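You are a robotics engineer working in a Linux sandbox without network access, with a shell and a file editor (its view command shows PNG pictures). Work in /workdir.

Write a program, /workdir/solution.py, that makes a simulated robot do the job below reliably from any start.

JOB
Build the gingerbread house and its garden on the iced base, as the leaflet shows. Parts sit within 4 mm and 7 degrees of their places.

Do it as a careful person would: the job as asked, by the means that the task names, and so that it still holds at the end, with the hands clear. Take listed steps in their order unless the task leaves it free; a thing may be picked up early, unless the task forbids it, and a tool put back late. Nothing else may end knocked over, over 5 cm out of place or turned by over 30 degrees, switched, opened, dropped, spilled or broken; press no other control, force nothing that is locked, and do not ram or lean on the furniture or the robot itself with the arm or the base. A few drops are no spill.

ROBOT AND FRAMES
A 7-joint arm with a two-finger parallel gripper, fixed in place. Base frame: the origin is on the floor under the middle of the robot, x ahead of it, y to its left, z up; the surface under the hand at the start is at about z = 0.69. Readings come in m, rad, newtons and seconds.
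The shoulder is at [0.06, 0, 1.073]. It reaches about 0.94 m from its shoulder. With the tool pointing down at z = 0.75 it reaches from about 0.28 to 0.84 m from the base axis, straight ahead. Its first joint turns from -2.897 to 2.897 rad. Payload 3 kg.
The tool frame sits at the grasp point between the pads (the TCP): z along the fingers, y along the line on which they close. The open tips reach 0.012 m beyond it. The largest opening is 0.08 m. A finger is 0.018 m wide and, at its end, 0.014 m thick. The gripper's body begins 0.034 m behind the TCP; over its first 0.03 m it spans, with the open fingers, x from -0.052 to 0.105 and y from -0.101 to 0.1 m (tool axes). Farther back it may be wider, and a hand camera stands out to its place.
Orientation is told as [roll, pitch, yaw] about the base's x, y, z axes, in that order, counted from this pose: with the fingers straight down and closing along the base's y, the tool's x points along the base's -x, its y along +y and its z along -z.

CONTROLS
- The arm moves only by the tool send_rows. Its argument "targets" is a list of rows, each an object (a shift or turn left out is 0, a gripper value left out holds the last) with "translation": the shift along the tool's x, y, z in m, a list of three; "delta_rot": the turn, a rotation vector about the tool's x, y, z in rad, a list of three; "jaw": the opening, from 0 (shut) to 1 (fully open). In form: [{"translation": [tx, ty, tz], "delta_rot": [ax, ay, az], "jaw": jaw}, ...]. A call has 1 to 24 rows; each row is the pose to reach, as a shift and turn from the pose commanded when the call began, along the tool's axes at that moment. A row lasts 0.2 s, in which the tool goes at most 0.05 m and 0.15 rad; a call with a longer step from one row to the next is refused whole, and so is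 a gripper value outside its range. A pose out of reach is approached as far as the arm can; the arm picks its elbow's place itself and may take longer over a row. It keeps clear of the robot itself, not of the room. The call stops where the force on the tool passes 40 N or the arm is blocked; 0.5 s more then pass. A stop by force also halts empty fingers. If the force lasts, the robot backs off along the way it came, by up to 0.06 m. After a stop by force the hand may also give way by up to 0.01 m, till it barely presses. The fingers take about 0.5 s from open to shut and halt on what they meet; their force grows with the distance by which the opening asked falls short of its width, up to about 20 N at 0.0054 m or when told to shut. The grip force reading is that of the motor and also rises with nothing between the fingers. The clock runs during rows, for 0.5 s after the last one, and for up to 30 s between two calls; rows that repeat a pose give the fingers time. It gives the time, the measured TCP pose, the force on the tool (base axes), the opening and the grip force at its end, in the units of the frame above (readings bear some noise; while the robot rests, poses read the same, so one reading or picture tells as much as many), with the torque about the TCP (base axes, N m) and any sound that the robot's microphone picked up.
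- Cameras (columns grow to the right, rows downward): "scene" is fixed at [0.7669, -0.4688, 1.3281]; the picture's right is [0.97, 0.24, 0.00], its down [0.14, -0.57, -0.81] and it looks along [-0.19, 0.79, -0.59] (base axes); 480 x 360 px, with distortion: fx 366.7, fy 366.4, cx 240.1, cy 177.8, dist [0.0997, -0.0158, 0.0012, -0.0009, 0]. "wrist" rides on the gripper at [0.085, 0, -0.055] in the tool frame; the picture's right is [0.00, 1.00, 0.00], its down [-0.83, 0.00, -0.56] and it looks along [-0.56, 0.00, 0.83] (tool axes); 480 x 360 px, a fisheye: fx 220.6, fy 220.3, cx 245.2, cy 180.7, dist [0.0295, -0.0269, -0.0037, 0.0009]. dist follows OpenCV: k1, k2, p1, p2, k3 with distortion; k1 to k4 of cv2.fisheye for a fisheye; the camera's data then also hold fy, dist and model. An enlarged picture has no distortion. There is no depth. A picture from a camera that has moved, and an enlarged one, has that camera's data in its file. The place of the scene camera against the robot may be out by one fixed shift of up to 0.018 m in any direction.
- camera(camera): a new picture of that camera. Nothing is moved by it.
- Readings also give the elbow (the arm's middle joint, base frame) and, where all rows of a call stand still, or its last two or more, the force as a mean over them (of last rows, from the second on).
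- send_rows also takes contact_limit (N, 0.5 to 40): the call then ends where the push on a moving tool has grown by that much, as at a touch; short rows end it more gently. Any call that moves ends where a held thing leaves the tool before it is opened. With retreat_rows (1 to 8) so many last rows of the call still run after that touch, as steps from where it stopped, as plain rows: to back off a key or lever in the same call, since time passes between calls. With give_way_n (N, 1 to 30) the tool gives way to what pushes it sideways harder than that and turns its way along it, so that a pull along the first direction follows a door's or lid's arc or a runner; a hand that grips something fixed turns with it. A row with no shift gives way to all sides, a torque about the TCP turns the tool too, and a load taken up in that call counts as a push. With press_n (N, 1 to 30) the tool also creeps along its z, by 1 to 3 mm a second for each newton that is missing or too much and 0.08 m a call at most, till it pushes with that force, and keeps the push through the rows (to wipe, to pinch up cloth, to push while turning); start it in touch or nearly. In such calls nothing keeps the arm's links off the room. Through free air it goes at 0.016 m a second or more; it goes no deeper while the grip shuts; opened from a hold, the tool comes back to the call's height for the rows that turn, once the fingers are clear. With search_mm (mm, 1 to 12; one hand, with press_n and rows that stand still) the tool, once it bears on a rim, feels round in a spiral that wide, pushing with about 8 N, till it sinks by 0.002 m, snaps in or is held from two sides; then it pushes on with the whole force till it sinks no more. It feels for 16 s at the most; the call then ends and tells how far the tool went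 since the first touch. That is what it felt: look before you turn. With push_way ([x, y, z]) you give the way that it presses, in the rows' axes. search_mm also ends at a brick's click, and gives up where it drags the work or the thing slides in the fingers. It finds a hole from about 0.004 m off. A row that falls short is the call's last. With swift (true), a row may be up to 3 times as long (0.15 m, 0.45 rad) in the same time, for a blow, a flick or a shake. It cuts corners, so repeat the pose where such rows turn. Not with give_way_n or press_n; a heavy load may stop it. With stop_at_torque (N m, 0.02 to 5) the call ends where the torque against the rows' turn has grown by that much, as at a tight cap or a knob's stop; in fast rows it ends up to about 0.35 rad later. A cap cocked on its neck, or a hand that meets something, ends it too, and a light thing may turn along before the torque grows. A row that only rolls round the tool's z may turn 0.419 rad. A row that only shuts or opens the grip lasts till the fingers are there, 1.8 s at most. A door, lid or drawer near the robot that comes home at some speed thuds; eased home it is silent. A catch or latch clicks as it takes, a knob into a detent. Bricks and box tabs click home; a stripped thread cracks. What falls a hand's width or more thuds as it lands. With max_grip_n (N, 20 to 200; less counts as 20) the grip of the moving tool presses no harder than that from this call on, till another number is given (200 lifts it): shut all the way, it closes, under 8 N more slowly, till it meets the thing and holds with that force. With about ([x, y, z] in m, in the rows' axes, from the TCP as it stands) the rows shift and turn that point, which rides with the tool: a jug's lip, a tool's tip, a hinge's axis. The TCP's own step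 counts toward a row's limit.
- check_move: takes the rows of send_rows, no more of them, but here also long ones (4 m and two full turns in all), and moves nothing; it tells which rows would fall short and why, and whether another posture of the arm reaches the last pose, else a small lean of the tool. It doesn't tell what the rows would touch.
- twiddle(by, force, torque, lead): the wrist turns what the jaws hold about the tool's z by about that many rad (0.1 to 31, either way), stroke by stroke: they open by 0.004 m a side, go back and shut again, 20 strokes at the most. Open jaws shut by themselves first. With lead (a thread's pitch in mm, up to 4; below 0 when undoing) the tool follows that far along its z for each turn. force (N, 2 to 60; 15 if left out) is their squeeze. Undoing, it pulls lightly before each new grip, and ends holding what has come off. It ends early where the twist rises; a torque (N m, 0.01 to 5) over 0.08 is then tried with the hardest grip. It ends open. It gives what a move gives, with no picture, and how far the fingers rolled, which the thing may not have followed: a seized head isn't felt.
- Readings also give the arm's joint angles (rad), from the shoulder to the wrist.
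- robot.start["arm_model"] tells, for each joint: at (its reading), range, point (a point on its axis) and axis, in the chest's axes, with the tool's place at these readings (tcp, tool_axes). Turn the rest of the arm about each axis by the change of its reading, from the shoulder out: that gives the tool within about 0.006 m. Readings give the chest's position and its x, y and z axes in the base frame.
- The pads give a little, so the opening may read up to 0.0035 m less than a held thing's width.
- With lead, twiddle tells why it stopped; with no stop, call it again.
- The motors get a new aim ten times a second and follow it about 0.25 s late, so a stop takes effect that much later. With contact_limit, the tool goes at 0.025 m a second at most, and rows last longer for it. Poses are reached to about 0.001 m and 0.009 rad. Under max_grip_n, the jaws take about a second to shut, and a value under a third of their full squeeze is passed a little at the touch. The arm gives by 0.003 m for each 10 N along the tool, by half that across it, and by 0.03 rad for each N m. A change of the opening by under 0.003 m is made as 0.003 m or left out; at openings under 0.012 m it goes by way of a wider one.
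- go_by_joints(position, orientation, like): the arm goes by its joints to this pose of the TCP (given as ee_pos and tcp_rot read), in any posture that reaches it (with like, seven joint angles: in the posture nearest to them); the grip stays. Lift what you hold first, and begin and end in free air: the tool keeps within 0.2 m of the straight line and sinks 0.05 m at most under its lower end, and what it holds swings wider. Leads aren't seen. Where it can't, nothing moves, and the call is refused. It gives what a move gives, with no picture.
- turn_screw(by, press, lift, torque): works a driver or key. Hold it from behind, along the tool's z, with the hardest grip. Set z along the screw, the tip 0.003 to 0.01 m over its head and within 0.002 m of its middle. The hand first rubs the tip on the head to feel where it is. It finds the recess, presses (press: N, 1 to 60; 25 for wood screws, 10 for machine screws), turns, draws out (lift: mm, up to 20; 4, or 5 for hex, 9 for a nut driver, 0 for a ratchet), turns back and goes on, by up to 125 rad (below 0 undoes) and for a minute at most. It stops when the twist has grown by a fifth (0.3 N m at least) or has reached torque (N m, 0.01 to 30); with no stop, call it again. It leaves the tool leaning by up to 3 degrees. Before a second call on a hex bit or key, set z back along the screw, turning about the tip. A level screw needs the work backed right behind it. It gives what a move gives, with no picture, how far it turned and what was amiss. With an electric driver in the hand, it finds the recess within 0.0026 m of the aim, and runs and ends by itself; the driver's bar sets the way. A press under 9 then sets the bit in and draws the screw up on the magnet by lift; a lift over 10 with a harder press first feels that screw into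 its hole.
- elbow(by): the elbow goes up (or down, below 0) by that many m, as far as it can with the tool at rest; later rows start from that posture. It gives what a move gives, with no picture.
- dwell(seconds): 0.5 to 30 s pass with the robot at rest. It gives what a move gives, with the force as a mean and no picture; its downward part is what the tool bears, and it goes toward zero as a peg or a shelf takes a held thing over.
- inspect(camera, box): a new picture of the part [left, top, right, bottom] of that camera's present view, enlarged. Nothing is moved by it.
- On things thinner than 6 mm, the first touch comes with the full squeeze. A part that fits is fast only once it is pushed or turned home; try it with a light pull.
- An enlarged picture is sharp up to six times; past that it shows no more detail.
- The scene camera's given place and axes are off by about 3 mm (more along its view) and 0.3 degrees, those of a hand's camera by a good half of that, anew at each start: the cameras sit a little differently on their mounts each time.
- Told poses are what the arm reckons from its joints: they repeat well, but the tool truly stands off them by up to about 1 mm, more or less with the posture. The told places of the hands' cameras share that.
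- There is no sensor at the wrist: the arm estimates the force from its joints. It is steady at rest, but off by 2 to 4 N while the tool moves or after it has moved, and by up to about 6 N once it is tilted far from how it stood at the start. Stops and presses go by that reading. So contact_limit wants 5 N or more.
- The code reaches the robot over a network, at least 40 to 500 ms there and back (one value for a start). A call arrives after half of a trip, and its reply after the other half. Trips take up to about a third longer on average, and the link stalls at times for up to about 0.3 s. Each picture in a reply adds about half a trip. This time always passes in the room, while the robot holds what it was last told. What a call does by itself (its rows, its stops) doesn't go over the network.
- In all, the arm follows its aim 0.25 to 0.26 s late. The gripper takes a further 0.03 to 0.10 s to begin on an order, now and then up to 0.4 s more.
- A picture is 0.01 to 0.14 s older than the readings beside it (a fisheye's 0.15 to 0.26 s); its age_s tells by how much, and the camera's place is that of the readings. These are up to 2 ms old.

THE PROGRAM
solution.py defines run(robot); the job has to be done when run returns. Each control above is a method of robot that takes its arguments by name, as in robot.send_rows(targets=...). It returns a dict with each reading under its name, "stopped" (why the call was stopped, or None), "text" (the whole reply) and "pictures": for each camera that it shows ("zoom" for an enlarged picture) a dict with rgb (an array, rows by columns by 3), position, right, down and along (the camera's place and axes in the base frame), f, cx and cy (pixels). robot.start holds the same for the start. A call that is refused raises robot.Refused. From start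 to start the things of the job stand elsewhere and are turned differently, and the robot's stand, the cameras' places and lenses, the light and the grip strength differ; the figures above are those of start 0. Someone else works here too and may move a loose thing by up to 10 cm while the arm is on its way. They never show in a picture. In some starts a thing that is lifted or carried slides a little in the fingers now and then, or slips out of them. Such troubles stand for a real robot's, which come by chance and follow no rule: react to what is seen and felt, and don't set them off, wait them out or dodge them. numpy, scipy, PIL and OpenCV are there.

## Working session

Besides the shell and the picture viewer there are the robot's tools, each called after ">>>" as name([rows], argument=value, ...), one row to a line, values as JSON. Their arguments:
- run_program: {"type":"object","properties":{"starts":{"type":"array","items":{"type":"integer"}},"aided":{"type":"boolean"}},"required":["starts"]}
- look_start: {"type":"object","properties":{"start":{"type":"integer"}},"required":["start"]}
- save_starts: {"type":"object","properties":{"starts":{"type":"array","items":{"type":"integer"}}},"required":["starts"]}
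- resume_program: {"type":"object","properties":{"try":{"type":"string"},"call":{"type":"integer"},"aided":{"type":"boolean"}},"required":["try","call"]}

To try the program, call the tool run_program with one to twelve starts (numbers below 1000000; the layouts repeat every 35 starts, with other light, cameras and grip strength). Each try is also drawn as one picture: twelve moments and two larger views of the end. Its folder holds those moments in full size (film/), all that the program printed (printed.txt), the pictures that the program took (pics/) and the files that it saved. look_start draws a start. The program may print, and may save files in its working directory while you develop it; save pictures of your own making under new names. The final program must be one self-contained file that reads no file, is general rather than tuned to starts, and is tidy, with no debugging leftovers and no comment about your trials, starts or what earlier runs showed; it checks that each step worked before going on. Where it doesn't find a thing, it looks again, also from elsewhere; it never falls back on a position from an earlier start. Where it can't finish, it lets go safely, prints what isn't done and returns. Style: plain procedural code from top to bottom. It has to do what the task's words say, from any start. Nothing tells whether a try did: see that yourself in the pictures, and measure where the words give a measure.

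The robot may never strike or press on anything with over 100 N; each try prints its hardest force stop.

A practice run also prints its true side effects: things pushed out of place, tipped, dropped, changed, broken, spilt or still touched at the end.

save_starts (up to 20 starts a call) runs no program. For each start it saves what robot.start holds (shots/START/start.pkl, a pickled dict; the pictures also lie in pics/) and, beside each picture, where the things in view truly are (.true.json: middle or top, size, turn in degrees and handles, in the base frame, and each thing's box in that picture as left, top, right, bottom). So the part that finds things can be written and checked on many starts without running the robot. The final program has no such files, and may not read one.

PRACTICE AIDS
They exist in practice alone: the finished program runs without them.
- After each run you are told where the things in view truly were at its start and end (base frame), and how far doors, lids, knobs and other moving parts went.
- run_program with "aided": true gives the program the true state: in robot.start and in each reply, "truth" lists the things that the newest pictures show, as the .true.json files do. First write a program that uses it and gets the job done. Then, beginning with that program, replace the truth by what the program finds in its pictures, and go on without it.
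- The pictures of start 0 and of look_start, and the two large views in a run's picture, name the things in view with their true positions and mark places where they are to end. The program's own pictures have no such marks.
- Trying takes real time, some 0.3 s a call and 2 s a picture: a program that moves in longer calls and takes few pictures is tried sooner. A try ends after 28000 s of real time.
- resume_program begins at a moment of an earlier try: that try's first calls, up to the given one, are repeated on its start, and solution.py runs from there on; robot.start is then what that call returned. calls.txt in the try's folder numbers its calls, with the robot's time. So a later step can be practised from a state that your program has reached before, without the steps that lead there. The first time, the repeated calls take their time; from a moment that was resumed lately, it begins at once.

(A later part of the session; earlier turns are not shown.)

```bash
cd /workdir && sed -n 560,1130p solution.py
```

```text
        view = close_up(base_corners(house))
        seen, agreeing, _ = fit_base(view, house, (12, 8, 5, 3, 2), np.array([20, 20, 20, 20, 20, 50]))
        if agreeing > len(base_rims()[0]) / 2:
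            house = shift(*seen[:3, 3]) @ turn('z', heading(seen))
            STATE['white']['wrist'] = icing_colour(view, seen)
            sightings.append((view['pose'], inv(view['pose']) @ seen))
    if len(sightings) < 3:
        return False

    def misses(values):
        errors = [inv(camera @ nudge(values[6:])) @ house @ nudge(values[:6]) @ inv(seen) for camera, seen in sightings]
        return np.concatenate([np.r_[error[:3, 3] / .3, Rotation.from_matrix(error[:3, :3]).as_rotvec() / .0015]
                               for error in errors] + [values / [20, 20, 20, .5, .5, 50, 1.5, 1.5, 1.5, 3, 3, 3]])

    values = least_squares(misses, np.zeros(12)).x
    STATE['house'], STATE['mount']['wrist'] = house @ nudge(values[:6]), nudge(values[6:])
    return True


def icing_colour(view, house):
    icing = grid(np.linspace(*PLATE_X, 20)[1:-1], np.linspace(*PLATE_Y, 20)[1:-1], 0)
    return np.median(sample(view['rgb'], project(view, apply(house, icing))), axis=(0, 1))


def base_shift(view):
    """The house frame as a picture shows it, and how far the base's corners have gone; endless if it is not there."""
    house, agreeing, shown = fit_base(view, STATE['house'], (10, 6, 4, 2), np.array([5, 5, 0, 0, 0, 20]))
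    if shown < 60:
        return STATE['house'], 0
    gone = norm(base_corners(house) - base_corners(STATE['house']), axis=1).max()
    return house, gone if agreeing > .45 * shown else np.inf


def follow_base(view):
    """Follows the base, with all that stands on it, if a picture from above shows that it has been shifted."""
    house, gone = base_shift(view)
    if gone > 8:
        house = match_base(photo())[1]
        view = close_up(base_corners(house))
        house, agreeing, shown = fit_base(view, house, (12, 8, 5, 3, 2), np.array([20, 20, 0, 0, 0, 50]))
        house[2, 3], gone = STATE['house'][2, 3], gone if agreeing > max(60, .6 * shown) else 0
    if gone > 1.5:
        STATE['house'] = house
        for part in STATE['parts']:
            if part['place'] is not None:
                part['pose'] = house @ part['place']


# ---------------------------------------------------------------- finding the parts

STANDING, LYING, LEANING = (5, 5, 0, 0, 0, 200), (4, 4, 3, 80, 80, 150), (4, 4, 4, 100, 100, 100)


def has_colour(view, colour):
    """How much each pixel has a colour, from 0 to 1."""
    if colour not in view:
        logs = np.log((cv2.GaussianBlur(view['rgb'], (0, 0), .6) + 8.) / (STATE['white'][view['camera']] + 8.))
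        features = logs[..., 0] - logs[..., 1], logs[..., 2] - logs[..., 1], logs.max(2)
        depth = np.min([np.minimum(f - low, high - f) for f, (low, high) in zip(features, COLOURS[colour])], 0)
        view[colour] = (depth / .14 + .5).clip(0, 1).astype(np.float32)
    return view[colour]


def likeness(view, kind, distance):
    """How much each pixel has the colour of a kind of thing, with stripes and lines of icing filled in.

    Dark seams are not taken for chocolate.
    """
    def disc(radius):
        return cv2.getStructuringElement(cv2.MORPH_ELLIPSE, [2 * int(radius * view['f'] / distance) + 3] * 2)

    def filled_in(image, radius):
        return cv2.morphologyEx(image, cv2.MORPH_CLOSE, disc(radius))

    image = has_colour(view, COLOUR_OF[kind])
    if kind == 'door':
        image = cv2.morphologyEx(image, cv2.MORPH_OPEN, disc(.3))
    if kind == 'lying post':
        stripes = [filled_in(has_colour(view, colour), 6) for colour in ('pale green', 'white')]
        image = np.maximum(image, np.minimum(*stripes))
    return filled_in(image, 5 if kind in ('ridge stick', 'door') else 1.6)


def silhouette(view, faces):
    mask = np.zeros(view['rgb'].shape[:2], np.uint8)
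    ends = np.cumsum([len(face) for face in faces])[:-1]
    for pixels in np.split(project(view, np.vstack(faces)).clip(-3000, 3000), ends):
        cv2.fillPoly(mask, [(pixels * 16).astype(np.int32)], 1, shift=4)
    return mask


def open_view(view):
    """The pixels of a picture that neither the hand nor the rim of the lens covers."""
    if 'open' not in view:
        mask = (cv2.blur(view['rgb'].max(2), (7, 7)) > 15).astype(np.uint8)
        for box in hand_boxes(view['gap'])[:5 if view['camera'] == 'wrist' else None]:
            corners = box_corners(box)
            lines = np.linspace(corners[:, None], corners[None], 7).reshape(-1, 3)
            pixels = project(view, apply(view['tool'], lines)).clip(-3000, 3000)
            cv2.fillConvexPoly(mask, cv2.convexHull(pixels.astype(np.int32)), 0)
        view['open'] = cv2.erode(mask, np.ones((7, 7)))
    return view['open']


def covered_by(view, thing):
    return cv2.dilate(silhouette(view, faces_of(thing)), np.ones((3, 3)))


def colour_volume(views, kind, cells):
    """For cells in the house frame, how much the pictures agree on a kind's colour where nothing known explains it."""
    volume = np.zeros(cells.shape[:3], np.float32)
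    images = [np.dstack([view['free'] * likeness(view, kind, 250), view['free']]) for view in views]
    for level in range(len(cells)):
        sums = sum(view['nearness'][level][..., None] * sample(image, view['pixels'][level])
                   for view, image in zip(views, images))
        volume[level] = (sums[..., 0] / np.maximum(sums[..., 1], .4)) ** 2
    return volume


def vacant(cells):
    """Which cells in the house frame are not within the base, the walls of the house or a known thing."""
    solids = [(np.eye(4), (PLATE_X[0], PLATE_Y[0], MAT), (PLATE_X[1], PLATE_Y[1], 0))]
    if sum(part['place'] is not None for part in STATE['parts']) >= 4:
        solids.append((np.eye(4), (-48, -49, 0), (48, 49, 100)))
    for part in STATE['parts']:
        body = SHAPES[part['kind']]['edges']
        solids.append((inv(part['pose']) @ STATE['house'], body.min(0), body.max(0)))
    empty = np.ones(cells.shape[:3], bool)
    for pose, low, high in solids:
        local = apply(pose.astype(np.float32), cells)
        empty &= ((local < low) | (local > high)).any(-1)
    return empty


def rests(kind, fallen):
    """The ways in which a kind rests in the house frame: upright on the mat, or else in all ways that it may land."""
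    if not fallen:
        return [shift(0, 0, MAT)]
    sides = [np.eye(4)] if kind in ('roof panel', 'ridge stick') else [turn('x', 90), np.eye(4)]
    sides += [turn('y', 90)] if kind in ('wall', 'door', 'fence') else []
    sides = [side @ shift(*-SHAPES[guise(kind, True)]['within'].mean(0)) for side in sides]
    return [shift(0, 0, floor - apply(side, SHAPES[kind]['skin'])[:, 2].min()) @ side
            for side in sides for floor in (MAT, 0, MAT + 6)[:3 if side is sides[0] else 2]]


def candidates(volume, cells, kind, rest):
    """The places where a part that rests in some way fits the colour volume best, as (score, pose)."""
    templates, floor = [], cells[0, 0, 0]
    for name in ('within', 'around'):
        points = apply(rest, SHAPES[guise(kind, rest[2, 2] < .5)][name]) - [0, 0, floor[2]]
        if np.ptp(points[:, 2]) > 20:
            points = points[(abs((points[:, 2] + 3) % 6 - 3) <= 1.5) & (points[:, 2] > 8)]
        templates.append(points[::len(points) // 150 + 1])
    core = templates[0][norm(templates[0][:, :2], axis=1) < 9]
    column = volume.take(np.unique((core[:, 2] / 6).round().astype(int)), 0, mode='clip').mean(0)
    seeds = np.argwhere(cv2.dilate(column, np.ones((5, 5))) > .3)
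    scores = []
    for yaw in range(0, 180 if rest[2, 2] > .5 else 360, 5):
        means = []
        for points in templates:
            x, y, z = (apply(turn('z', yaw), points) / [3, 3, 6]).round().astype(int).T
            means.append(volume.take(np.ravel_multi_index((z.clip(0), seeds[:, :1] + y, seeds[:, 1:] + x), volume.shape,
                                                          mode='clip')).mean(1))
        scores.append(means[0] - means[1])
    best, yaws, found = np.max(scores, 0), 5 * np.argmax(scores, 0), []
    while len(found) < 4 and best.max(initial=0) > .2:
        i = best.argmax()
        found.append((best[i], STATE['house'] @ shift(*cells[0][tuple(seeds[i])][:2], 0) @ turn('z', yaws[i]) @ rest))
        best[norm(seeds - seeds[i], axis=1) < 9] = 0
    return found


def find_outline(view, image, pixels, outward, reach, scale):
    """Where, along the outward lines through the pixels, a contrast ends a stretch of the part's colour.

    The reach is in mm, the scale in pixels for each mm. Also tells on which lines there is such a place.
    """
    step = max(scale / 5, .5)
    steps = step * np.arange(-int(reach * scale / step) - 10, int(reach * scale / step) + 11)
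    lines = pixels[:, None] + steps[:, None] * outward[:, None]
    like, logs = sample(image, lines), np.log(sample(view['rgb'], lines) + 8.)
    windows = sliding_window_view(like, 7, axis=1)
    ends = windows[:, :-10].max(2) - .7 * windows[:, 10:].mean(2)
    contrast = norm(logs[:, 10:-6] - logs[:, 6:-10], axis=2)
    steps = steps[8:-8]
    rating = ends * np.minimum(contrast, .8) ** .5 * (1 - .3 * np.abs(steps) / steps[-1]) + contrast / 20
    rows, peak = np.arange(len(lines)), rating.argmax(1)
    near = np.abs(steps - steps[peak, None]) < 3.5 * step
    weight = np.maximum(contrast - (contrast * near).max(1, keepdims=True) / 2, 0) * near + 1e-9
    offset = (weight * steps).sum(1) / weight.sum(1)
    return pixels + offset[:, None] * outward, (ends[rows, peak] > .5) & (contrast[rows, peak] > .1)


def clear_view(view, part):
    """The pixels where a part's outline can be trusted: not on the hand, nor on things before it or of its colour."""
    def distance(thing):
        return norm(skin_of(thing).mean(0) - view['pose'][:3, 3])

    kind = part['kind']
    faces = [face for other in others_than(part)
             if COLOUR_OF[other['kind']] == COLOUR_OF[kind] or distance(other) < distance(part)
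             for face in faces_of(other)]
    if COLOUR_OF[kind] == 'gingerbread':
        corners = base_corners(STATE['house'])[[0, 1, 3, 2, 0]]
        rim = np.vstack([np.linspace(one, other, 9) for one, other in zip(corners, corners[1:])])
        faces += [np.array([one, other, other + [0, 0, MAT], one + [0, 0, MAT]]) for one, other in zip(rim, rim[1:])]
    return open_view(view) & (1 - cv2.dilate(silhouette(view, faces), np.ones((11, 11))) if faces else 1)


def outline_pairs(view, image, mask, model, pose, reach, scale):
    """The points on a part's outline that have an edge near them in a picture, those edges and the ways outward.

    Also gives how many points of the outline show.
    """
    body = silhouette(view, [apply(pose, face) for face in model['faces']]).astype(np.float32)
    body = cv2.GaussianBlur(body, (0, 0), 1.5)
    pixels = project(view, apply(pose, model['edges']))
    slope = np.stack([sample(cv2.Sobel(body, -1, 1 - i, i), pixels[None])[0] for i in (0, 1)], 1)
    across = (project(view, apply(pose, model['edges'] + model['along'])) - pixels)[:, ::-1] * [1, -1]
    across /= norm(across, axis=1, keepdims=True) + 1e-9
    rise = (slope * across).sum(1)
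    shown = (abs(rise) > np.maximum(1, .8 * norm(slope, axis=1))) & (sample(body, pixels[None])[0] < .75)
    shown &= sample(mask, pixels[None])[0] > 0
    outward = -across[shown] * np.sign(rise[shown, None])
    if not shown.any():
        return model['edges'][shown], outward, outward, 0
    edges, good = find_outline(view, image, pixels[shown], outward, reach, scale)
    good &= sample(mask, edges[None])[0] > 0
    return model['edges'][shown][good], edges[good], outward[good], shown.sum()


def fit_part(views, part, pose, slack, reaches):
    """Fits a part's pose to its outline in the pictures, searching as far as the reaches, in mm.

    The slack tells how far it may shift (mm) and turn (mrad) about its middle, along the robot's axes. Also gives
    the share of the visible outline that agrees, and the number of points on that outline.
    """
    kind, values = guise(part['kind'], pose[2, 2] < .8), np.zeros(7)
    model = SHAPES[kind]
    x, y, z = apply(inv(STATE['house']) @ pose, model['edges']).T
    in_holder = kind in HOLDERS and not part['fallen']
    bare = z > np.where(on_plate(x, y), -1 if part['fallen'] else 0, MAT + 10 if in_holder else -np.inf)
    if not bare.any():
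        return pose, 0, 0
    model = dict(model, edges=model['edges'][bare], along=model['along'][bare])
    middle = shift(*apply(pose, model['within'].mean(0)))
    distances = [norm(middle[:3, 3] - view['pose'][:3, 3]) for view in views]
    scales = [view['f'] / distance for view, distance in zip(views, distances)]
    images = [likeness(view, kind, distance) for view, distance in zip(views, distances)]
    masks = [clear_view(view, part) for view in views]

    def trial(values):
        return middle @ nudge(values[:6] * slack) @ inv(middle) @ pose

    def misses(values):
        at, bloat = trial(values), values[6] / 2
        return np.concatenate([((project(view, apply(at, points)) - edges) * outward).sum(1) + bloat
                               for view, (points, edges, outward, _) in zip(views, found)] + [2 * values])

    for reach in reaches:
        found = [outline_pairs(view, image, mask, model, trial(values), reach, scale)
                 for view, image, mask, scale in zip(views, images, masks, scales)]
        values = least_squares(misses, values, loss='soft_l1', f_scale=max(.7, .5 * np.mean(scales))).x
    agreeing = (np.abs(misses(values)[:-7]) < max(1.5, .8 * np.mean(scales))).sum()
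    shown = sum(entry[3] for entry in found)
    return trial(values), agreeing / (shown + 1), shown


def blot_of(view, part, cell):
    """A picture in cells so many mm wide: those with a part's colour, those that could show it, and their pixels."""
    distance = norm(skin_of(part).mean(0) - view['pose'][:3, 3])
    clear, size = clear_view(view, part), cell * view['f'] / distance
    coloured = likeness(view, guise(part['kind'], True), distance) * clear
    clear = clear * (1 - silhouette(view, [face for holder in STATE['holders'] for face in faces_of(holder)]))
    coloured, clear = (cv2.resize(np.float32(image), None, fx=1 / size, fy=1 / size, interpolation=cv2.INTER_AREA)
                       for image in (coloured, clear))
    return np.pad(coloured > .2, 1), np.pad(clear > .8, 1), size


def overlaps(views, blots, points, poses):
    """For many poses of a part, given by points on it, how well its silhouettes and the blots of its colour overlap."""
    body = points @ poses[:, :3, :3].transpose(0, 2, 1) + poses[:, None, :3, 3]
    x, y, z = np.moveaxis(apply(inv(STATE['house']), body), -1, 0)
    bare, common, either = z > np.where(on_plate(x, y), -1, MAT - 2), 0, 1
    for view, (blot, clear, size) in zip(views, blots):
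        cells = (project(view, body) / size + 1).clip(0, np.subtract(blot.shape[::-1], 1)).astype(int)
< truncated lines 287-297 >
...] - centre
    blots, expected = [blot_of(view, part, cell) for view in views], apply(part['pose'], centre)

    def misses(point):
        seen = [project(view, point) / size + .5 - np.argwhere(blot).mean(0)[::-1]
                for view, (blot, _, size) in zip(views, blots) if blot.any()]
        return np.concatenate([*seen, (point - expected) / 30])

    def ranked(poses):
        return np.array(poses)[np.argsort(-overlaps(views, blots, points, np.array(poses)))]

    middle = shift(*least_squares(misses, expected, loss='soft_l1').x)
    swings = 1000 * Rotation.random(2000, random).as_rotvec()
    poses = ranked([middle @ nudge([0, 0, 0, *swing]) for swing in swings])
    poses, found = [part['pose'] @ shift(*centre), *poses[:40]], []
    for spread in (4, 4, 3, 2, 2, 1):
        steps = random.normal(0, spread, (len(poses), 24, 6)) * [1, 1, 1, 40, 40, 40]
        poses = [ranked([pose] + [pose @ nudge(step) for step in row])[0] for pose, row in zip(poses, steps)]
    for pose in ranked(poses) @ shift(*-centre):
        upside_down = part['kind'] in ROUND and pose[2, 2] < -.8
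        if len(found) < 8 and not upside_down and all(astray(dict(part, pose=pose), other) > 3 for other in found):
            found.append(pose)
    return found


def search(views, wanted, fallen):
    """Looks for parts of the wanted kinds, the large ones first, and adds them to the known parts."""
    cells = np.stack([grid(np.arange(-480, 480, 3.), np.arange(-270, 190, 3.), MAT + z) for z in range(3, 125, 6)])
    cells = cells.astype(np.float32)
    for view in views:
        view['pixels'], view['nearness'] = [], []
        for layer in (apply(STATE['house'], layer) for layer in cells):
            view['pixels'].append(np.float16(project(view, layer).clip(-9, 999)))
            view['nearness'].append(np.float16((250 / norm(layer - view['pose'][:3, 3], axis=-1).clip(50)) ** 3))
        view['free'] = open_view(view).astype(np.float32)
        for part in STATE['parts']:
            view['free'] *= 1 - covered_by(view, part)
    if 'mat' not in STATE:
        mat = cv2.erode((colour_volume(views, 'mat', cells[:1])[0] > .5).astype(np.uint8), np.ones((5, 5)))
        STATE['mat'] = cv2.convexHull(cells[0, ..., :2][mat > 0])
    for kind in [kind for kind in KINDS if kind in wanted]:
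        rated = []
        for lying in (False, True)[:1 + fallen]:
            volume = colour_volume(views, guise(kind, lying), cells) * (vacant(cells) if fallen else 1)
            for score, pose in [spot for rest in rests(kind, lying) for spot in candidates(volume, cells, kind, rest)]:
                if cv2.pointPolygonTest(STATE['mat'], tuple((inv(STATE['house']) @ pose)[:2, 3]), True) < -15:
                    score /= 1.5 if fallen else 3
                nearest = sorted(views, key=lambda view: norm(view['pose'][:3, 3] - pose[:3, 3]))[:4]
                slack, reaches = (LYING, (6, 4, 2)) if lying else ((3, 3, 0, 0, 0, 15), (4, 2))
                part = new_part(kind, pose, lying)
                part['pose'], share, _ = fit_part(nearest, part, pose, slack, reaches)
                rated.append((score * share, part, nearest))
        missing = wanted.count(kind)
        for rating, part, nearest in sorted(rated, key=lambda entry: -entry[0]):
            apart = all(norm(skin_of(part).mean(0) - skin_of(other).mean(0)) > 16 for other in STATE['parts'])
            if missing and rating > (.25 if fallen else .15) and apart:
                missing -= 1
                middle = apply(part['pose'], grid(np.arange(-20, 21.), np.arange(40, 90.), 0)[..., [0, 2, 1]])
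                part['pink'] = max(sample(has_colour(view, 'pink'), project(view, middle)).mean() for view in nearest)
                STATE['parts'].append(part)
                for view in views:
                    view['free'] *= 1 - covered_by(view, part)


# ---------------------------------------------------------------- planning

@cache
def bounds():
    """Points in the house frame on the leaflet's board, on the wall behind it and beyond both ends of the mat."""
    board = apply(shift(0, 168, MAT) @ turn('x', 60), grid(np.arange(-255, 256, 10), np.arange(0, 301, 10), 0))
    wall = apply(shift(0, 335, MAT) @ turn('x', 90), grid(np.arange(-600, 601, 20), np.arange(0, 401, 20), 0))
    rims = grid([-465, 465], np.arange(-220, 335, 10), MAT + 30)
    return np.vstack([points.reshape(-1, 3) for points in (board, wall, rims)])


def obstacles(without=None):
    """Points on the icing, the parts and the holders, and on the bounds of the working room."""
    icing = grid(np.arange(PLATE_X[0], PLATE_X[1] + 1, 5), np.arange(PLATE_Y[0], PLATE_Y[1] + 1, 5), 0)
    things = [skin_of(thing) for thing in others_than(without) + STATE['holders']]
    return np.vstack([apply(STATE['house'], icing.reshape(-1, 3)), apply(STATE['house'], bounds()), *things])


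def box_distances(boxes, pose, points):
    """How far each box, given in the frame of a pose, stays from the points and the mat; 20 mm at the most."""
    local = apply(inv(pose), points)
    local = local[((local > boxes[:, :3].min(0) - 20) & (local < boxes[:, 3:].max(0) + 20)).all(1)]
    apart = np.maximum(boxes[:, None, :3] - local, local - boxes[:, None, 3:]).clip(0)
    lowest = pose[2, 3] + np.minimum(boxes[:, :3] * pose[2, :3], boxes[:, 3:] * pose[2, :3]).sum(1)
    return np.minimum(norm(apart, axis=-1).min(1, initial=20), lowest - STATE['house'][2, 3] - MAT)


def clearance(pose, gap, points):
    """The room around the hand; the fingers are allowed 4 mm less than the rest."""
    distances = box_distances(hand_boxes(gap), pose, points)
    return min(distances[:4].min() + 4, distances[4:].min())


def room_to_grip(hand, gap, others, with_part):
    """The least room that the hand has as it comes up to a part, grips it and lifts it; at least 4.2 mm are needed."""
    least = clearance(hand, gap, others[::11])
    for back, rise in ((0, 0), (15, 0), (BACK_OFF, 0), (0, 15), (0, 40)):
        if least > 4.2:
            pose = shift(0, 0, rise) @ hand @ shift(0, 0, -back)
            least = min(least, clearance(pose, gap, others if rise else with_part))
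    return least


def effort(spot):
    """Grows as the arm gets stretched or folded, or as its last joint nears a stop."""
    twist, (reach, bend) = abs(spot[3] - bearing(spot) - 45), posture(spot)
    return (max(0, reach - 650) / 15 + max(0, 280 - reach) / 15 + max(0, twist - 125) / 12 + max(0, -bend) / 12
            + max(0, -22 - bend) / 3 + abs(spot[5]) / 4 + max(0, reach - 700) / 3 + 99 * (reach > 716))


def route(here, goal, gap, part=None, held=None):
    """The spots of a way up, across and down, no higher than the hand and a part held in it need."""
    points = obstacles(part)

    def free(spot):
        if part:
            body = SHAPES[part['kind']]['skin']
            box, pose = np.r_[body.min(0), body.max(0)][None], pose_of(spot) @ held
            if min(box_distances(box, shift(0, 0, -sag) @ pose, points)[0] for sag in (0, 20)) < 12:
                return False
        return all(clearance(pose_of(spot), jaws, points) >= 14 for jaws in (gap, 0))

    for height in np.arange(min(here[2], goal[2]), 1100, 15):
        start, end = at_height(here, max(here[2], height)), at_height(goal, max(goal[2], height))
        if all(free(spot) for spot in cut_up([start, start, end], 15, 8)[::-1]):
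            break
    return [start, start, end, end, goal, goal]


def travel(goal, gap=None, part=None, held=None):
    return go(*route(spot_of(STATE['aim']), goal, max(gap or 0, opening()), part, held), gap=gap)


def gap_for(width):
    return min(width + 12, 80)


@cache
def grasps(kind):
    """The ways to hold a kind of part, as (cost, width, pose of the tool in the part's frame, family)."""
    found = []
    for family, (width, frame, heights, offsets, tilts) in enumerate(GRIPS[kind]):
        for z, tilt in product(heights, tilts):
            tip = np.abs(apply(turn('y', tilt), [(9, 0, 12), (-9, 0, 12)])[:, 0]).max()
            lying = tip + 1.2 - SHAPES[kind]['skin'][:, 1].max()
            for x in offsets or (lying, lying - 4):
                awkward = tilt / 12 + abs(x) / 3 if offsets else tilts.index(tilt) / 2 + (x - lying) / 2
                found += [(5 * family + (z - heights[0]) / 2 + awkward, width,
                           frame @ pose_of([side * x, 0, z, 0, side * tilt, 0]), family)
                          for side in (1, -1)[:1 + bool(x or tilt)]]
    return found


def site_at(pose, seating=ON_MAT, place=None, fallen=True):
    """A pose in which a part is picked up or put down, how it is put in there, and what then holds for the part."""
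    return {'pose': pose, 'seating': seating, 'place': place, 'fallen': fallen}


def access(part, site):
    """How the hand gets at a part at a site, worked out only as far as it is asked for.

    Gives the spins under which the part looks the same, a function that lists the ways to take a grasp as (effort,
    number of the spin, yaw), and a function that tells how much room the hand has in one of these.
    """
    if 'access' not in site:
        kind, others = part['kind'], obstacles(part)
        spins = [turn('z', spin) for spin in range(0, 360, 15 if kind in ROUND else 180)]
        poses = [shift(0, 0, max(0, site['seating'][2])) @ site['pose'] @ spin for spin in spins]
        others = others[norm(others - site['pose'][:3, 3], axis=1) < 350]
        with_part = np.vstack([others, skin_of(dict(part, pose=poses[0]))])

        @cache
        def ways(index):
            hands = enumerate(pose @ grasps(kind)[index][2] for pose in poses)
            spots = [(spin, spot_of(hand)) for spin, hand in hands if abs(hand[2, 1]) < .5 and hand[2, 2] < -.4]
            return [(effort(spot), spin, spot[3]) for spin, spot in spots]

        @cache
        def room(index, spin):
            _, width, grasp, _ = grasps(kind)[index]
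            return room_to_grip(poses[spin] @ grasp, gap_for(width), others, with_part)

        site['access'] = spins, ways, room
    return site['access']


def plans(part, source, goal):
    """Yields ways to move a part from one site to another, the roomy and easy ones first."""
    (spins, picks, room_here), (_, puts, room_there) = access(part, source), access(part, goal)
    yaw, options = spot_of(STATE['aim'])[3], []
    for index, (cost, _, _, family) in enumerate(grasps(part['kind'])):
        if part['missed'].count(family) < 2 and picks(index):
            options += [(cost + e0 + e1 + (abs(y0 - y1) + abs(y0 - yaw)) / 150, False, index, s0, s1)
                        for (e0, s0, y0), (e1, s1, y1) in product(picks(index), puts(index)) if e0 + e1 < 99]
    heapify(options)
    while options:
        cost, weighed, index, s0, s1 = heappop(options)
        if weighed:
            _, width, grasp, family = grasps(part['kind'])[index]
            yield dict(goal, cost=cost, width=width, grasp=grasp, family=family, source=source['pose'] @ spins[s0],
                       spin=spins[s1])
        elif room_here(index, s0) > 4.2 and room_there(index, s1) > 4.2:
            tightness = max(0, 7.5 - min(room_here(index, s0), room_there(index, s1)))
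            heappush(options, (cost + .6 * tightness ** 2, True, index, s0, s1))


def best_plan(part, source, goal):
    return next(plans(part, source, goal), None)


def way_in(kind, held, plan):
    """The last spots of the way to a goal, from free air to a little above the seat."""
    target, height = plan['pose'] @ plan['spin'], plan['seating'][0] + 24

    def over(height, twist=0):
        return spot_of(shift(0, 0, height) @ target @ turn('z', twist) @ inv(held))

    if kind == 'door' and plan['place'] is not None:
        return [moved(over(height), STATE['house'][:3, :3] @ (0, -22, 0)), over(height)]
    if kind == 'wall' and plan['place'] is not None:
        twist = min((30, -30), key=lambda twist: effort(over(42, twist)) + abs(over(42, twist)[3] - over(42)[3]) / 30)
        return [over(102, twist), over(42, twist), over(42), over(height)]
    return [over(height)]


def seats(part, place):
    """Yields the sites at which a part stands upright: its place, the empty holders that take it, free patches."""
    kind = part['kind']
    uphill = shift(4 * np.sign(place[2, 0]), 0, 0) if kind == 'roof panel' else np.eye(4)
    yield site_at(STATE['house'] @ place @ uphill, SEATING[kind], place, False)
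    for holder in sorted(STATE['holders'], key=lambda holder: (holder['for'] != kind, HOLDERS[holder['for']])):
        if all(norm(skin_of(other) - holder['pose'][:3, 3], axis=1).min() > 12 for other in STATE['parts']):
            long_enough = kind in FLAT_KINDS and HOLDERS[holder['for']] > HOLDERS[kind]
            if kind == holder['for'] or part['fallen'] and long_enough:
                yield site_at(holder['pose'], IN_HOLDER, None, kind != holder['for'])
            if holder['for'] == 'gable' and kind == 'wall' and abs(part['pose'][2, 1]) > .7:
                for spin in (0, 180):
                    yield site_at(holder['pose'] @ turn('z', spin) @ shift(-40.3, 0, 39.4) @ turn('y', 90), IN_HOLDER)
    if kind in FLAT_KINDS and part['pose'][2, 2] < .9:
        yield from (site_at(patch, ON_FOOT) for patch in free_patches(part, (0, 45, 90, 135)))


def flat(kind):
    """The pose in which a kind lies on the x-y plane, with its middle over the origin."""
    return shift(0, 0, -MAT) @ rests(kind, True)[0]


def free_patches(part, yaws=range(0, 360, 45)):
    """Yields frames on the mat, and for a flat part on the icing too, in which a part has room to lie."""
    kind, points = part['kind'], apply(inv(STATE['house']), obstacles(part))
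    for floor, count in ((MAT, 3), (0, 2 * (kind in FLAT_KINDS))):
        things = KDTree(points[(floor + 1 < points[:, 2]) & (points[:, 2] < 150), :2])
        area = STATE['mat'] if floor else cv2.convexHull(base_corners(np.eye(4))[:, :2].astype(np.float32))

        def room(places):
            inside = [cv2.pointPolygonTest(area, tuple(place), True) for place in places]
            return np.minimum(things.query(places, distance_upper_bound=55)[0].clip(None, 55), inside)

        places = grid(np.arange(-460, 461, 10), np.arange(-260, 141, 10), floor).reshape(-1, 3)
        merit = room(places[:, :2]) - abs(norm(apply(STATE['house'], places)[:, :2], axis=1) - 560) / 20
        for _ in range(count):
            place = places[merit.argmax()]
            merit[norm(places - place, axis=1) < 100] = -np.inf
            for patch in (shift(*place) @ turn('z', yaw) for yaw in yaws):
                if room(apply(patch @ flat(kind), SHAPES[kind]['edges'][::9])[:, :2]).min() > 4:
                    yield STATE['house'] @ patch


def stations(part, source, goals):
    """Sites in the open where a part can be laid, to go on to one of the goals with a new grip; the best first."""
    poses, rated = [patch @ flat(part['kind']) for patch in free_patches(part)], []
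```

```bash
cd /workdir && sed -n 1130,1692p solution.py
```

```text
    poses, rated = [patch @ flat(part['kind']) for patch in free_patches(part)], []
    poses += [STATE['house'] @ shift(x, y, 0) for x, y in LEDGES if part['kind'] in GUMDROPS]
    for station in map(site_at, poses):
        there = len(rated) < 12 and best_plan(part, source, station)
        onward = there and list(islice(filter(None, (best_plan(part, station, goal) for goal in goals)), 2))
        if onward:
            rated.append((min(plan['cost'] for plan in onward) + there['cost'] / 4, station))
    return [station for _, station in sorted(rated, key=lambda entry: entry[0])]


def workable(part, source, goals):
    """The best plan from a site to the first of the goals to which the arm can follow the whole way, or None."""
    tries = 0
    for goal in goals:
        manners = set()
        for plan in islice(plans(part, source, goal), 300):
            hand, held, gap = plan['source'] @ plan['grasp'], inv(plan['grasp']), gap_for(plan['width'])
            pick, put = spot_of(hand), spot_of(plan['pose'] @ plan['spin'] @ plan['grasp'])
            manner = tuple((np.r_[pick[3:], put[3:]] / [25, 7, 20, 25, 7, 20]).round())
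            if manner in manners:
                continue
            manners.add(manner)
            last, tries = way_in(part['kind'], held, plan), tries + 1
            if reachable(*route(spot_of(STATE['aim']), spot_of(hand @ shift(0, 0, -BACK_OFF)), gap), pick,
                         *route(pick, last[0], gap, part, held), *last, put):
                return plan
            if tries > 24:
                return None
            if len(manners) >= (3 if goal['place'] is None else 16):
                break
    return None


def workable_plan(part, place):
    """A plan that takes a part to one of its seats, or else to a station from which it can go on; or None."""
    source, goals = site_at(part['pose']), list(seats(part, place))
    if best_plan(part, source, source) is None:
        return None
    plan = workable(part, source, goals)
    for station in [] if plan else stations(part, source, goals)[:3]:
        first_leg = workable(part, source, [station])
        if first_leg and workable(part, station, goals):
            return first_leg
    return plan


def pinches(part):
    """Yields the ways to pinch a part by any two opposite sides, as (cost, width, pose of the tool)."""
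    body = skin_of(part)
    for yaw, tilt, roll in product(range(0, 360, 10), (0, 20, -20, 40), (0, 20, -20)):
        axes = pose_of([*body.mean(0), yaw, tilt, roll])
        x, y, z = apply(inv(axes), body).T
        for offset in [offset for offset in range(-35, 36, 7) if x.min() < offset < x.max()]:
            off_middle = abs(x - offset)
            for depth in (4, 6, 9, 13, 18, 24):
                tips = z[off_middle < 7].min() + depth
                pinched, nearby = (off_middle < 7) & (z < tips - 2), y[(off_middle < 11) & (z < tips + 2)]
                sides, width = (y[pinched].min(), y[pinched].max()), np.ptp(y[pinched])
                left, right = (np.c_[x, z][pinched & (abs(y - side) < .7)] for side in sides)
                taper = np.ptp(nearby) - width
                skew = norm(np.maximum(left.min(0) - right.max(0), right.min(0) - left.max(0)).clip(0))
                if 5 < width < 73 and taper < 3 and skew < width / 5:
                    hand = axes @ shift(offset, np.mean(sides), tips - 12)
                    bite = tips - max(left[:, 1].min(), right[:, 1].min())
                    yield (effort(spot_of(hand)) + abs(tilt) / 15 + abs(offset) / 7 + 2 * taper + 20 * skew / width
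                           + 30 / bite), width, hand


def workable_pinch(part):
    """A plan to lift a fallen part out of a place where none of its usual grips fits, or None."""
    others = obstacles(part)
    others = others[norm(others - part['pose'][:3, 3], axis=1) < 350]
    with_part = np.vstack([others, skin_of(part)])
    options = sorted(pinches(part), key=lambda pinch: pinch[0] + 8 * part['missed'].count(f'pinch {pinch[1] // 8}'))
    roomy = (pinch for pinch in options if room_to_grip(pinch[2], gap_for(pinch[1]), others, with_part) > 5)
    for _, width, hand in islice(roomy, 12):
        way = route(spot_of(STATE['aim']), spot_of(hand @ shift(0, 0, -BACK_OFF)), gap_for(width))
        if reachable(*way, spot_of(hand)):
            return {'width': width, 'source': part['pose'], 'grasp': inv(part['pose']) @ hand,
                    'family': f'pinch {width // 8}'}
    return None


def slides(part):
    """Yields the short slides of a lying part that nothing blocks, as lists of motions; the shortest first."""
    body, points = skin_of(part), obstacles(part)
    middle, blocking = body.mean(0), KDTree(points[points[:, 2] > body[:, 2].min() + 2.5])
    options = product((30, 60, 100), range(0, 360, 30), (0, 45, -45))
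    for length, direction, spin in sorted(options, key=lambda option: option[0] + abs(option[2])):
        slide = apply(turn('z', direction), [length, 0, 0])
        way = [shift(*middle + share * slide) @ turn('z', share * spin) @ shift(*-middle)
               for share in np.linspace(0, 1, 3 + length // 15 + abs(spin) // 20)]
        ends = apply(inv(STATE['house']), [middle, middle + slide, middle + 1.25 * slide])
        if len(set(on_plate(*ends[:, :2].T))) == 1 and cv2.pointPolygonTest(STATE['mat'], ends[1, :2], True) > 0:
            if all(blocking.query(apply(motion, body), distance_upper_bound=9)[0].min() > 2.2 for motion in way[1:]):
                yield way


def workable_drag(part):
    """The spots along which the shut fingertips, set on top of a lying part, can drag it into the open; or None."""
    body, points = skin_of(part), obstacles(part)
    near = body[norm(body[:, :2] - body[:, :2].mean(0), axis=1) < 7]
    hands = [pose_of([*body[:, :2].mean(0), near[:, 2].max(), yaw, tilt, 0]) @ shift(9 * np.sign(tilt), 0, -12)
             for yaw in range(0, 360, 15) for tilt in (0, 15, -15, 30, -28, 42)] if len(near) else []
    hands = [hand for hand in hands if all(clearance(shift(0, 0, z) @ hand, 0, points) > 6.5 for z in (0, 20, 50))]
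    hands.sort(key=lambda hand: effort(spot_of(hand)) + abs(spot_of(hand)[4]) / 8)
    for way in islice(slides(part), 24 if hands and part['kind'] in FLAT_KINDS else 0):
        end = site_at(way[-1] @ part['pose'])
        free = (hand for hand in hands if all(clearance(motion @ hand, 0, points) > 6.5 for motion in way))
        for hand in islice(free, 2 if best_plan(part, end, end) else 0):
            spots = np.array([spot_of(motion @ hand) for motion in way])
            spots[:, 3] = np.unwrap(spots[:, 3], period=360)
            if reachable(*route(spot_of(STATE['aim']), moved(spots[0], (0, 0, 15)), 0), spots[0], spots[-1]):
                return spots
    return None


def spot_above(thing, yaw, distances, slant=0, part=None):
    """A spot with this yaw from which the wrist camera looks down on a thing at about a slant, or None."""
    body, points = skin_of(thing), obstacles(part)
    top = np.r_[body[:, :2].mean(0), body[:, 2].max()]
    spots = [(abs(34 - tilt - above - slant) / 8 + distance / 50, viewpoint(top, yaw, tilt, distance, above))
             for tilt in (-15, 0, 15, 30, 45) for above in (19, 0) for distance in distances]
    for _, spot in sorted(spots, key=lambda entry: entry[0] + effort(entry[1]))[:20]:
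        if clearance(pose_of(spot), 80, points) >= 15 and reachable(*route(spot_of(STATE['aim']), spot, 80)):
            return spot
    return None


# ---------------------------------------------------------------- looking

def spots_over_mat(offset):
    """Spots for pictures of the whole mat: along its front, and back over its middle with the hand turned."""
    house, row = STATE['house'], np.array([-330, -210, -90, 90, 210, 330]) + offset
    spots = [spot_of(house @ pose_of([x, -110 - offset, 250, 90, -5, 0])) for x in row]
    for x in row[::-1]:
        point = apply(house, [x, -30 - offset, 0])
        spots.append(min((viewpoint(point, heading(house) + yaw, 15, 290, 19) for yaw in (0, 180)),
                         key=lambda spot: effort(spot) + abs(spot[3] - spots[-1][3]) / 60))
    return spots


def spots_around(point):
    """Spots for pictures of a place on the mat, from above and from three sides."""
    point = np.r_[point[:2], STATE['house'][2, 3]]
    return [viewpoint(point, bearing(point) + swing, tilt, 290, 19)
            for swing, tilt in ((-70, -10), (0, 15), (0, -10), (110, -10), (110, 35))]


def survey(spots, wanted, fallen):
    """Takes pictures from the spots and looks in them for the wanted parts."""
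    views = []
    for spot in spots:
        if reachable(spot) and travel(spot, 80):
            views.append(photo())
    if views:
        search(views, wanted, fallen)


def pictures_of(part, yaw, angles, count):
    """Yields up to so many close pictures of a part, each at a swing of the hand from the yaw and at a slant."""
    distances = (200, 250) if part['fallen'] and part['kind'] == 'gable' else (130, 160, 200, 250)
    for swing, slant in angles:
        spot = spot_above(part, yaw + swing, distances, slant) if count else None
        if spot is not None and travel(spot, 80):
            count -= 1
            yield close_up(box_around(part, 15 if part['fallen'] else 5))


def level(part):
    """Takes a fallen part that is measured to rest nearly level on the mat or the icing to rest just so.

    A gumdrop that stands on its head has the outline of an upright one that hovers a little.
    """
    pose, tolerance = part['pose'], .08
    if part['kind'] in ROUND:
        pose = pose @ turn('z', np.degrees(np.arctan2(-pose[2, 0], pose[2, 1])))
        tolerance += .2 * (pose[2, 2] > .9)
    if part['kind'] == 'ridge stick':
        pose = pose @ shift(0, 0, 8) @ turn('x', np.degrees(np.arctan2(-pose[2, 1], pose[2, 2]))) @ shift(0, 0, -8)
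    axis, middle = abs(pose[2, :3]).argmax(), shift(*skin_of(part).mean(0))
    tilt = np.cross(pose[:3, axis] * np.sign(pose[2, axis]), (0, 0, 1))
    part['pose'] = pose
    if norm(tilt) < tolerance:
        part['pose'] = middle @ nudge([0, 0, 0, *1000 * tilt]) @ inv(middle) @ pose
        above = min(skin_of(part)[:, 2].min() - STATE['house'][2, 3] - np.array([MAT, 0]), key=abs)
        part['pose'] = shift(0, 0, -above * (abs(above) < 3.5)) @ part['pose']
    if part['kind'] in GUMDROPS and part['pose'][2, 2] > .99:
        x, y, z = (inv(STATE['house']) @ part['pose'])[:3, 3]
        above = z - (MAT if not on_plate(x, y) else -13 * (z < -3))
        if 3.5 < above < 8:
            part['pose'] = part['pose'] @ shift(0, 0, GUMDROP[-1][1] - above) @ turn('x', 180)


def measure_fallen(views, part):
    """Measures the pose of a part that may lie in any way. Gives the share of its outline that agrees."""
    pose, share, _ = fit_part(views, part, part['pose'], LYING, (6, 4, 2.5, 1.5, 1))
    fits = [fit_part(views, part, guess, LEANING, (4, 2.5, 1.5, 1)) for guess in likely_poses(views, part)]
    best = max(fits, key=lambda fit: fit[1], default=(pose, share))
    enough = .45 if part['kind'] == 'ridge stick' else .6
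    part['pose'], share = best[:2] if best[1] > max(share + .04, enough) else (pose, share)
    level(part)
    return share


def measure(part, yaw):
    """Measures a loose part's pose: from above if it stands as expected, else from all sides. False if it is gone.

    A part that turns up near the rims of the pictures is measured anew, with the pictures aimed at it.
    """
    for view in [] if part['fallen'] else pictures_of(part, yaw, ((0, 0), (40, 0), (-40, 0)), 1):
        pose, share, _ = fit_part([view], part, part['pose'], STANDING, (6, 4, 2.5, 1.5, 1))
        if share > .6:
            part['pose'] = pose
            return True
    part['fallen'] = True
    for _ in range(3):
        expected = skin_of(part).mean(0)
        views = list(pictures_of(part, yaw, ((-80, 25), (80, 25), (0, 25), (0, 0), (-40, 25), (40, 25)), 4))
        if len(views) < 2 or measure_fallen(views, part) < .45:
            break
        if norm(skin_of(part).mean(0) - expected) < 18:
            return True
    return False


def is_gone(part, view):
    """Whether a picture shows where a part should be, but not its outline."""
    _, share, shown = fit_part([view], part, part['pose'], (2, 2, 0, 0, 0, 20), (3, 2, 1.5))
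    return shown > 30 and share < .4


def filled(view, part):
    """How much of a part's outline above the icing is filled with its colour in a picture."""
    faces = [np.c_[face[:, :2], face[:, 2].clip(STATE['house'][2, 3])] for face in faces_of(part)]
    body = cv2.erode(silhouette(view, faces), np.ones((3, 3))) & open_view(view)
    image = likeness(view, part['kind'], norm(skin_of(part).mean(0) - view['pose'][:3, 3]))
    return (image * body).sum() / (body.sum() + 1)


def spilled(view, part):
    """How much of a part's colour on and around its outline lies clearly outside of it in a picture."""
    distance = norm(skin_of(part).mean(0) - view['pose'][:3, 3])
    away = cv2.distanceTransform(1 - silhouette(view, faces_of(part)), cv2.DIST_L2, 3) * distance / view['f']
    coloured = likeness(view, part['kind'], distance) * open_view(view) * (away < 12) > .5
    return (coloured & (away > 2)).sum() / (coloured.sum() + 1)


def stands(part):
    """Checks from two sides that a part is where it was put, and follows the base if that has been shifted.

    The door has no clear outline in the shadow of the gable, so it is known by its colour alone.
    """
    views = []
    for view in pictures_of(part, spot_of(STATE['aim'])[3], ((0, 10), (-70, 30), (70, 30), (-35, 30), (35, 30)), 2):
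        views.append(view)
        if len(views) == 1 and part['place'] is not None:
            follow_base(close_up(base_corners(STATE['house'])))
    if not views:
        return True
    if part['kind'] == 'door':
        return np.mean([filled(view, part) for view in views]) > .55
    slack = [2] * 3 + [0 if part['kind'] in ROUND else 40] * 3
    pose, share, shown = fit_part(views, part, part['pose'], slack, (5, 3, 2, 1.5))
    if part['kind'] in GUMDROPS and max(spilled(view, dict(part, pose=pose)) for view in views) > .08:
        return False
    return shown < 30 or share > .5 and astray(part, pose) < 4


# ---------------------------------------------------------------- handling

def settle(point, target):
    """Shifts the tool until a point that rides with it is at the target."""
    for _ in range(4):
        error = target - apply(tool(), point)
        if norm(error[:2]) < .35 and norm(error) < .9:
            break
        go(moved(spot_of(STATE['aim']), error))


def grip():
    set_jaws(0, 3, max_grip_n=20)
    STATE['gripping'] = True


def holds(plan):
    return abs(opening() + 1 - plan['width']) < 2.5 + plan['width'] / 20


def let_go(plan):
    set_jaws(gap_for(plan['width']), 2)
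    STATE['gripping'] = False
    go(spot_of(STATE['aim'] @ shift(0, 0, -BACK_OFF)), stride=8)


def pick_up(part, plan):
    """Takes a part and lifts it clear of its holder. Gives its pose in the hand, or None."""
    hand = plan['source'] @ plan['grasp']
    if not travel(spot_of(hand @ shift(0, 0, -BACK_OFF)), gap_for(plan['width'])):
        return None
    view = close_up(box_around(part))
    if is_gone(part, view):
        return None
    if go(spot_of(hand), stride=4, contact_limit=8):
        settle(np.zeros(3), hand[:3, 3])
    else:
        go_up(1)
    error = inv(hand) @ tool()
    if norm(error[:3, 3]) < 3.5:
        swing = np.degrees(np.arctan2(error[0, 2], error[2, 2]))
        held = inv(plan['grasp'] @ shift(error[0, 3], 0, error[2, 3]) @ turn('y', swing))
        grip()
        if holds(plan) and go_up(20, stride=4) and holds(plan):
            part.update(pose=tool() @ held, missed=[])
            return held
    part['missed'] += [plan['family']] * part['fallen']
    let_go(plan)
    return None


def lower(held, plan, offset, start):
    """Lowers the held part into its seat from a height, a little to one side. Gives the height that it reaches."""
    foot, target = held[:3, 3], plan['pose'] @ plan['spin']
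    seat, aside = target[:3, 3], apply(turn('z', heading(plan['pose'] @ EDGES) - 90), [*offset, 0])

    def height():
        return apply(tool(), foot)[2] - seat[2]

    if go_up(start - height(), stride=3, contact_limit=7):
        go(moved(spot_of(target @ inv(held)), aside + [0, 0, start]), stride=3)
        settle(foot, seat + aside + [0, 0, start])
        go_up(plan['seating'][2] - height(), stride=1.2, contact_limit=7)
    return height()


def insert(held, plan):
    """Puts the held part into its seat, feeling around where it meets a rim. True once it is in.

    A part that has slid down in the fingers stops early too. A touch beside its slot tells by how much it has slid.
    """
    entry, caught, _ = plan['seating']
    height, slide = lower(held, plan, (0, 0), entry + 2.5), 0
    if height >= caught and holds(plan) and entry <= IN_SLOT[0]:
        height = lower(held, plan, (0, -6), height + entry + 2.5)
        slide = max(0, height - entry)
    for offset in FEELING:
        if height - slide < caught or not holds(plan):
            break
        height = lower(held, plan, offset, height + 2.5)
    return height - slide < caught


def put_down(part, held, plan):
    """Carries the held part to its goal and puts it in, if need be after a new look at the base. True if it went in."""
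    def carry(spot):
        arrived = travel(spot, None, part, held) and holds(plan)
        part['pose'] = tool() @ held
        return arrived

    for again in (False, True):
        if again and plan['place'] is not None:
            house, middle = STATE['house'], apply(STATE['house'], [0, -35, 0])
            if carry(viewpoint(middle, spot_of(STATE['aim'])[3], 10, 330, 24)):
                follow_base(close_up(base_corners(house)))
            plan = dict(plan, pose=STATE['house'] @ inv(house) @ plan['pose'])
        way = way_in(part['kind'], held, plan)
        if holds(plan) and carry(way[0]):
            if plan['place'] is not None and not again and base_shift(close_up(base_corners(STATE['house'])))[1] > 5:
                continue
            if go(*way, stride=3, contact_limit=7) and insert(held, plan):
                part.update(pose=plan['pose'] @ plan['spin'], place=plan['place'], fallen=plan['fallen'])
                return True
            if holds(plan):
                go(*way[::-1], stride=6)
        if not holds(plan):
            break
    return False


def set_aside(part, held):
    """Lowers a held part onto a free patch to be picked up anew. A flat one that isn't upright is to fall flat."""
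    here, points, hand = spot_of(STATE['aim']), obstacles(part), STATE['aim']
    _, face, top = (hand @ held)[:3, :3].T
    if part['kind'] in FLAT_KINDS and top[2] < .9:
        hand = nudge([0, 0, 0, *np.cross(face, (0, 0, np.copysign(350, face[2])))]) @ hand
    body = skin_of(dict(part, pose=hand @ held))
    lowest = min(body[:, 2].min(), *(apply(hand, box_corners(box))[:, 2].min() for box in hand_boxes(opening())[:4]))
    hands = [patch @ shift(*-body.mean(0)[:2], 3 - lowest) @ hand for patch in free_patches(part)]
    spots = [moved(spot_of(hand), (0, 0, 60)) for hand in hands if clearance(hand, opening() + 12, points) > 5]
    for spot in sorted(spots, key=lambda spot: effort(spot) + norm(spot - here) / 200 + spot[2] / 9):
        if reachable(*route(here, spot, opening(), part, held), moved(spot, (0, 0, -60))):
            travel(spot, None, part, held)
            break
    if opening() > 2:
        go_up(STATE['house'][2, 3] + MAT + 12 - tool()[2, 3], stride=3, contact_limit=6)
    part.update(pose=tool() @ held, fallen=True)


def lift_out(part):
    """Pinches a fallen part wherever the fingers find room, and sets it down in the open. False if they find none."""
    plan = workable_pinch(part)
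    held = plan and pick_up(part, plan)
    if held is not None:
        set_aside(part, held)
        let_go(plan)
    return plan is not None


def drag_out(part):
    """Drags a lying part into the open, pressing lightly on its top. False if there is no way to do so."""
    spots = workable_drag(part)
    if spots is not None and travel(moved(spots[0], (0, 0, 15)), 0):
        go(moved(spots[0], (0, 0, -4)), stride=2, contact_limit=6)
        start, way = tool(), [at_height(spot, tool()[2, 3]) for spot in spots[1:]]
        go(*way, stride=4, press_n=8, push_way=(-start[2, :3]).tolist())
        part.update(pose=shift(0, 0, start[2, 3] - tool()[2, 3]) @ tool() @ inv(start) @ part['pose'], missed=[])
        STATE['aim'] = tool()
        go_up(25, stride=6)
    return spots is not None


# ---------------------------------------------------------------- the job

def choose(name, kind, place):
    """The loose part for a step: the right gable, or the one of a pair that leaves the other an easy way, too."""
    loose = [part for part in STATE['parts'] if part['kind'] == kind and part['place'] is None]
    if kind == 'gable':
        loose = [part for part in loose if (part['pink'] > .15) == (name == 'heart gable')]

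    def cost(part, place):
        return (best_plan(part, site_at(part['pose']), next(seats(part, place))) or {'cost': 99})['cost']

    if len(loose) == 2:
        twin = next(other for other_name, other_kind, other in STEPS if other_kind == kind and other_name != name)
        return min((loose, loose[::-1]),
                   key=lambda pair: (pair[0]['tugs'] > 5, cost(pair[0], place) + cost(pair[1], twin)))[0]
    return loose[0] if loose else None


def find_again(kind, place, point):
    """Looks for a part that was last seen at a point: in its place, near the point, then all over the mat.

    Gives the part, or None.
    """
    known = len(STATE['parts'])
    part = new_part(kind, STATE['house'] @ place, True)
    if point is not None and norm((point - part['pose'][:3, 3])[:2]) < 60 and measure(part, bearing(point) + 45):
        STATE['parts'].append(part)
    for spots in ([] if point is None else [spots_around(point)]) + [spots_over_mat(0), spots_over_mat(40)]:
        if len(STATE['parts']) == known:
            unwind()
            survey(spots, [kind], True)
    return STATE['parts'][-1] if len(STATE['parts']) > known else None


def move_part(part, place):
    """One try to take a part to its place, or to where it is easier to grip. False if it is not to be seen after it."""
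    first = None if part['fallen'] else workable_plan(part, place)
    if not measure(part, spot_of(first['source'] @ first['grasp'])[3] if first else bearing(part['pose'][:3, 3]) + 45):
        return False
    plan = first and workable_plan(part, place)
    if not plan or plan['cost'] > first['cost'] + 3 or plan['place'] is None:
        unwind(always=True)
        plan = workable_plan(part, place)
    if plan is None:
        ways = (lift_out, drag_out) if len(part['missed']) < 2 else (drag_out, lift_out)
        part['tugs'] += 1 if any(way(part) for way in ways) else 3
    held = plan and pick_up(part, plan)
    if held is None:
        return True
    back = plan | site_at(plan['source'], ON_MAT if part['fallen'] else IN_HOLDER, None, part['fallen'])
    back['spin'] = np.eye(4)
    inserted = put_down(part, held, plan) or holds(plan) and put_down(part, held, back)
    if not inserted and holds(plan):
        set_aside(part, held)
    if part['place'] is not None:
        part['pose'] = STATE['house'] @ place
    let_go(plan)
    unwind()
    return inserted and (part['place'] is None or stands(part))


def do_step(name, kind, place):
    """Brings a part to its place. False if that fails."""
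    part, last_seen = choose(name, kind, place), None
    for _ in range(14):
        unwind(always=True)
        if part is None:
            part = find_again(kind, place, last_seen)
            if part is None:
                return False
            part = choose(name, kind, place) if kind == 'gable' else part
        elif astray(part, STATE['house'] @ place) < 3.5:
            part.update(pose=STATE['house'] @ place, place=place, fallen=False)
        elif not move_part(part, place):
            part, last_seen, STATE['parts'] = None, part['pose'][:3, 3], others_than(part)
        elif part['tugs'] > 5:
            part = choose(name, kind, place)
            if part['tugs'] > 5:
                return False
        if part is not None and part['place'] is not None:
            return True
    return False


def straighten(gable):
    """Sets a gable upright if a wall has tipped it in its slot, by closing the fingers on it where it should be."""
    for _ in range(2):
        unwind(always=True)
        plan = None if stands(gable) else workable_plan(gable, gable['place'])
        if plan is None:
            return
        hand = plan['source'] @ plan['grasp']
        if travel(spot_of(hand @ shift(0, 0, -BACK_OFF)), 38) and go(spot_of(hand), stride=4, contact_limit=8):
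            grip()
        let_go(plan)


def prepare(robot):
    """Finds the base and the parts. False if the base is not to be found."""
    STATE.update(robot=robot, reading=robot.start, parts=[], holders=[], white={}, gripping=False,
                 mount={'wrist': np.eye(4), 'scene': np.eye(4)})
    STATE['aim'] = tool()
    STATE['wrist camera'] = inv(tool()) @ as_view(robot.start['pictures']['wrist'], 'wrist')['pose']
    house = find_base()
    go(at_height(spot_of(STATE['aim']), max(tool()[2, 3], 980)))
    if house is None or not calibrate(house):
        return False
    survey(spots_over_mat(0), [kind for _, kind, _ in STEPS], False)
    STATE['holders'] = [{'kind': part['kind'] + ' holder', 'for': part['kind'], 'pose': part['pose']}
                        for part in STATE['parts'] if part['kind'] in HOLDERS]
    return True


def build(left):
    """Does the steps in their order and strikes each from the list of those left; stops at one that fails."""
    for name, kind, place in STEPS:
        if not do_step(name, kind, place):
            return
        left.remove(name)
        for part in STATE['parts']:
            if name in ('right wall', 'right tree top') and part['kind'] == 'gable':
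                straighten(part)


def withdraw():
    """Sets down what the fingers may still hold, and takes the hand up clear of everything."""
    STATE['aim'] = tool()
    if STATE['gripping']:
        go_up(ICING_HEIGHT + MAT + 12 - tool()[2, 3], stride=3, contact_limit=6)
        let_go({'width': opening()})
    go_up(max(0, 950 - tool()[2, 3]))


def run(robot):
    left = [name for name, _, _ in STEPS]
    try:
        if prepare(robot):
            build(left)
    except robot.Refused as refusal:
        print('The robot refused a call:', refusal)
    withdraw()
    print('Not done: ' + ', '.join(left) if left else 'The house and its garden are built.')
```

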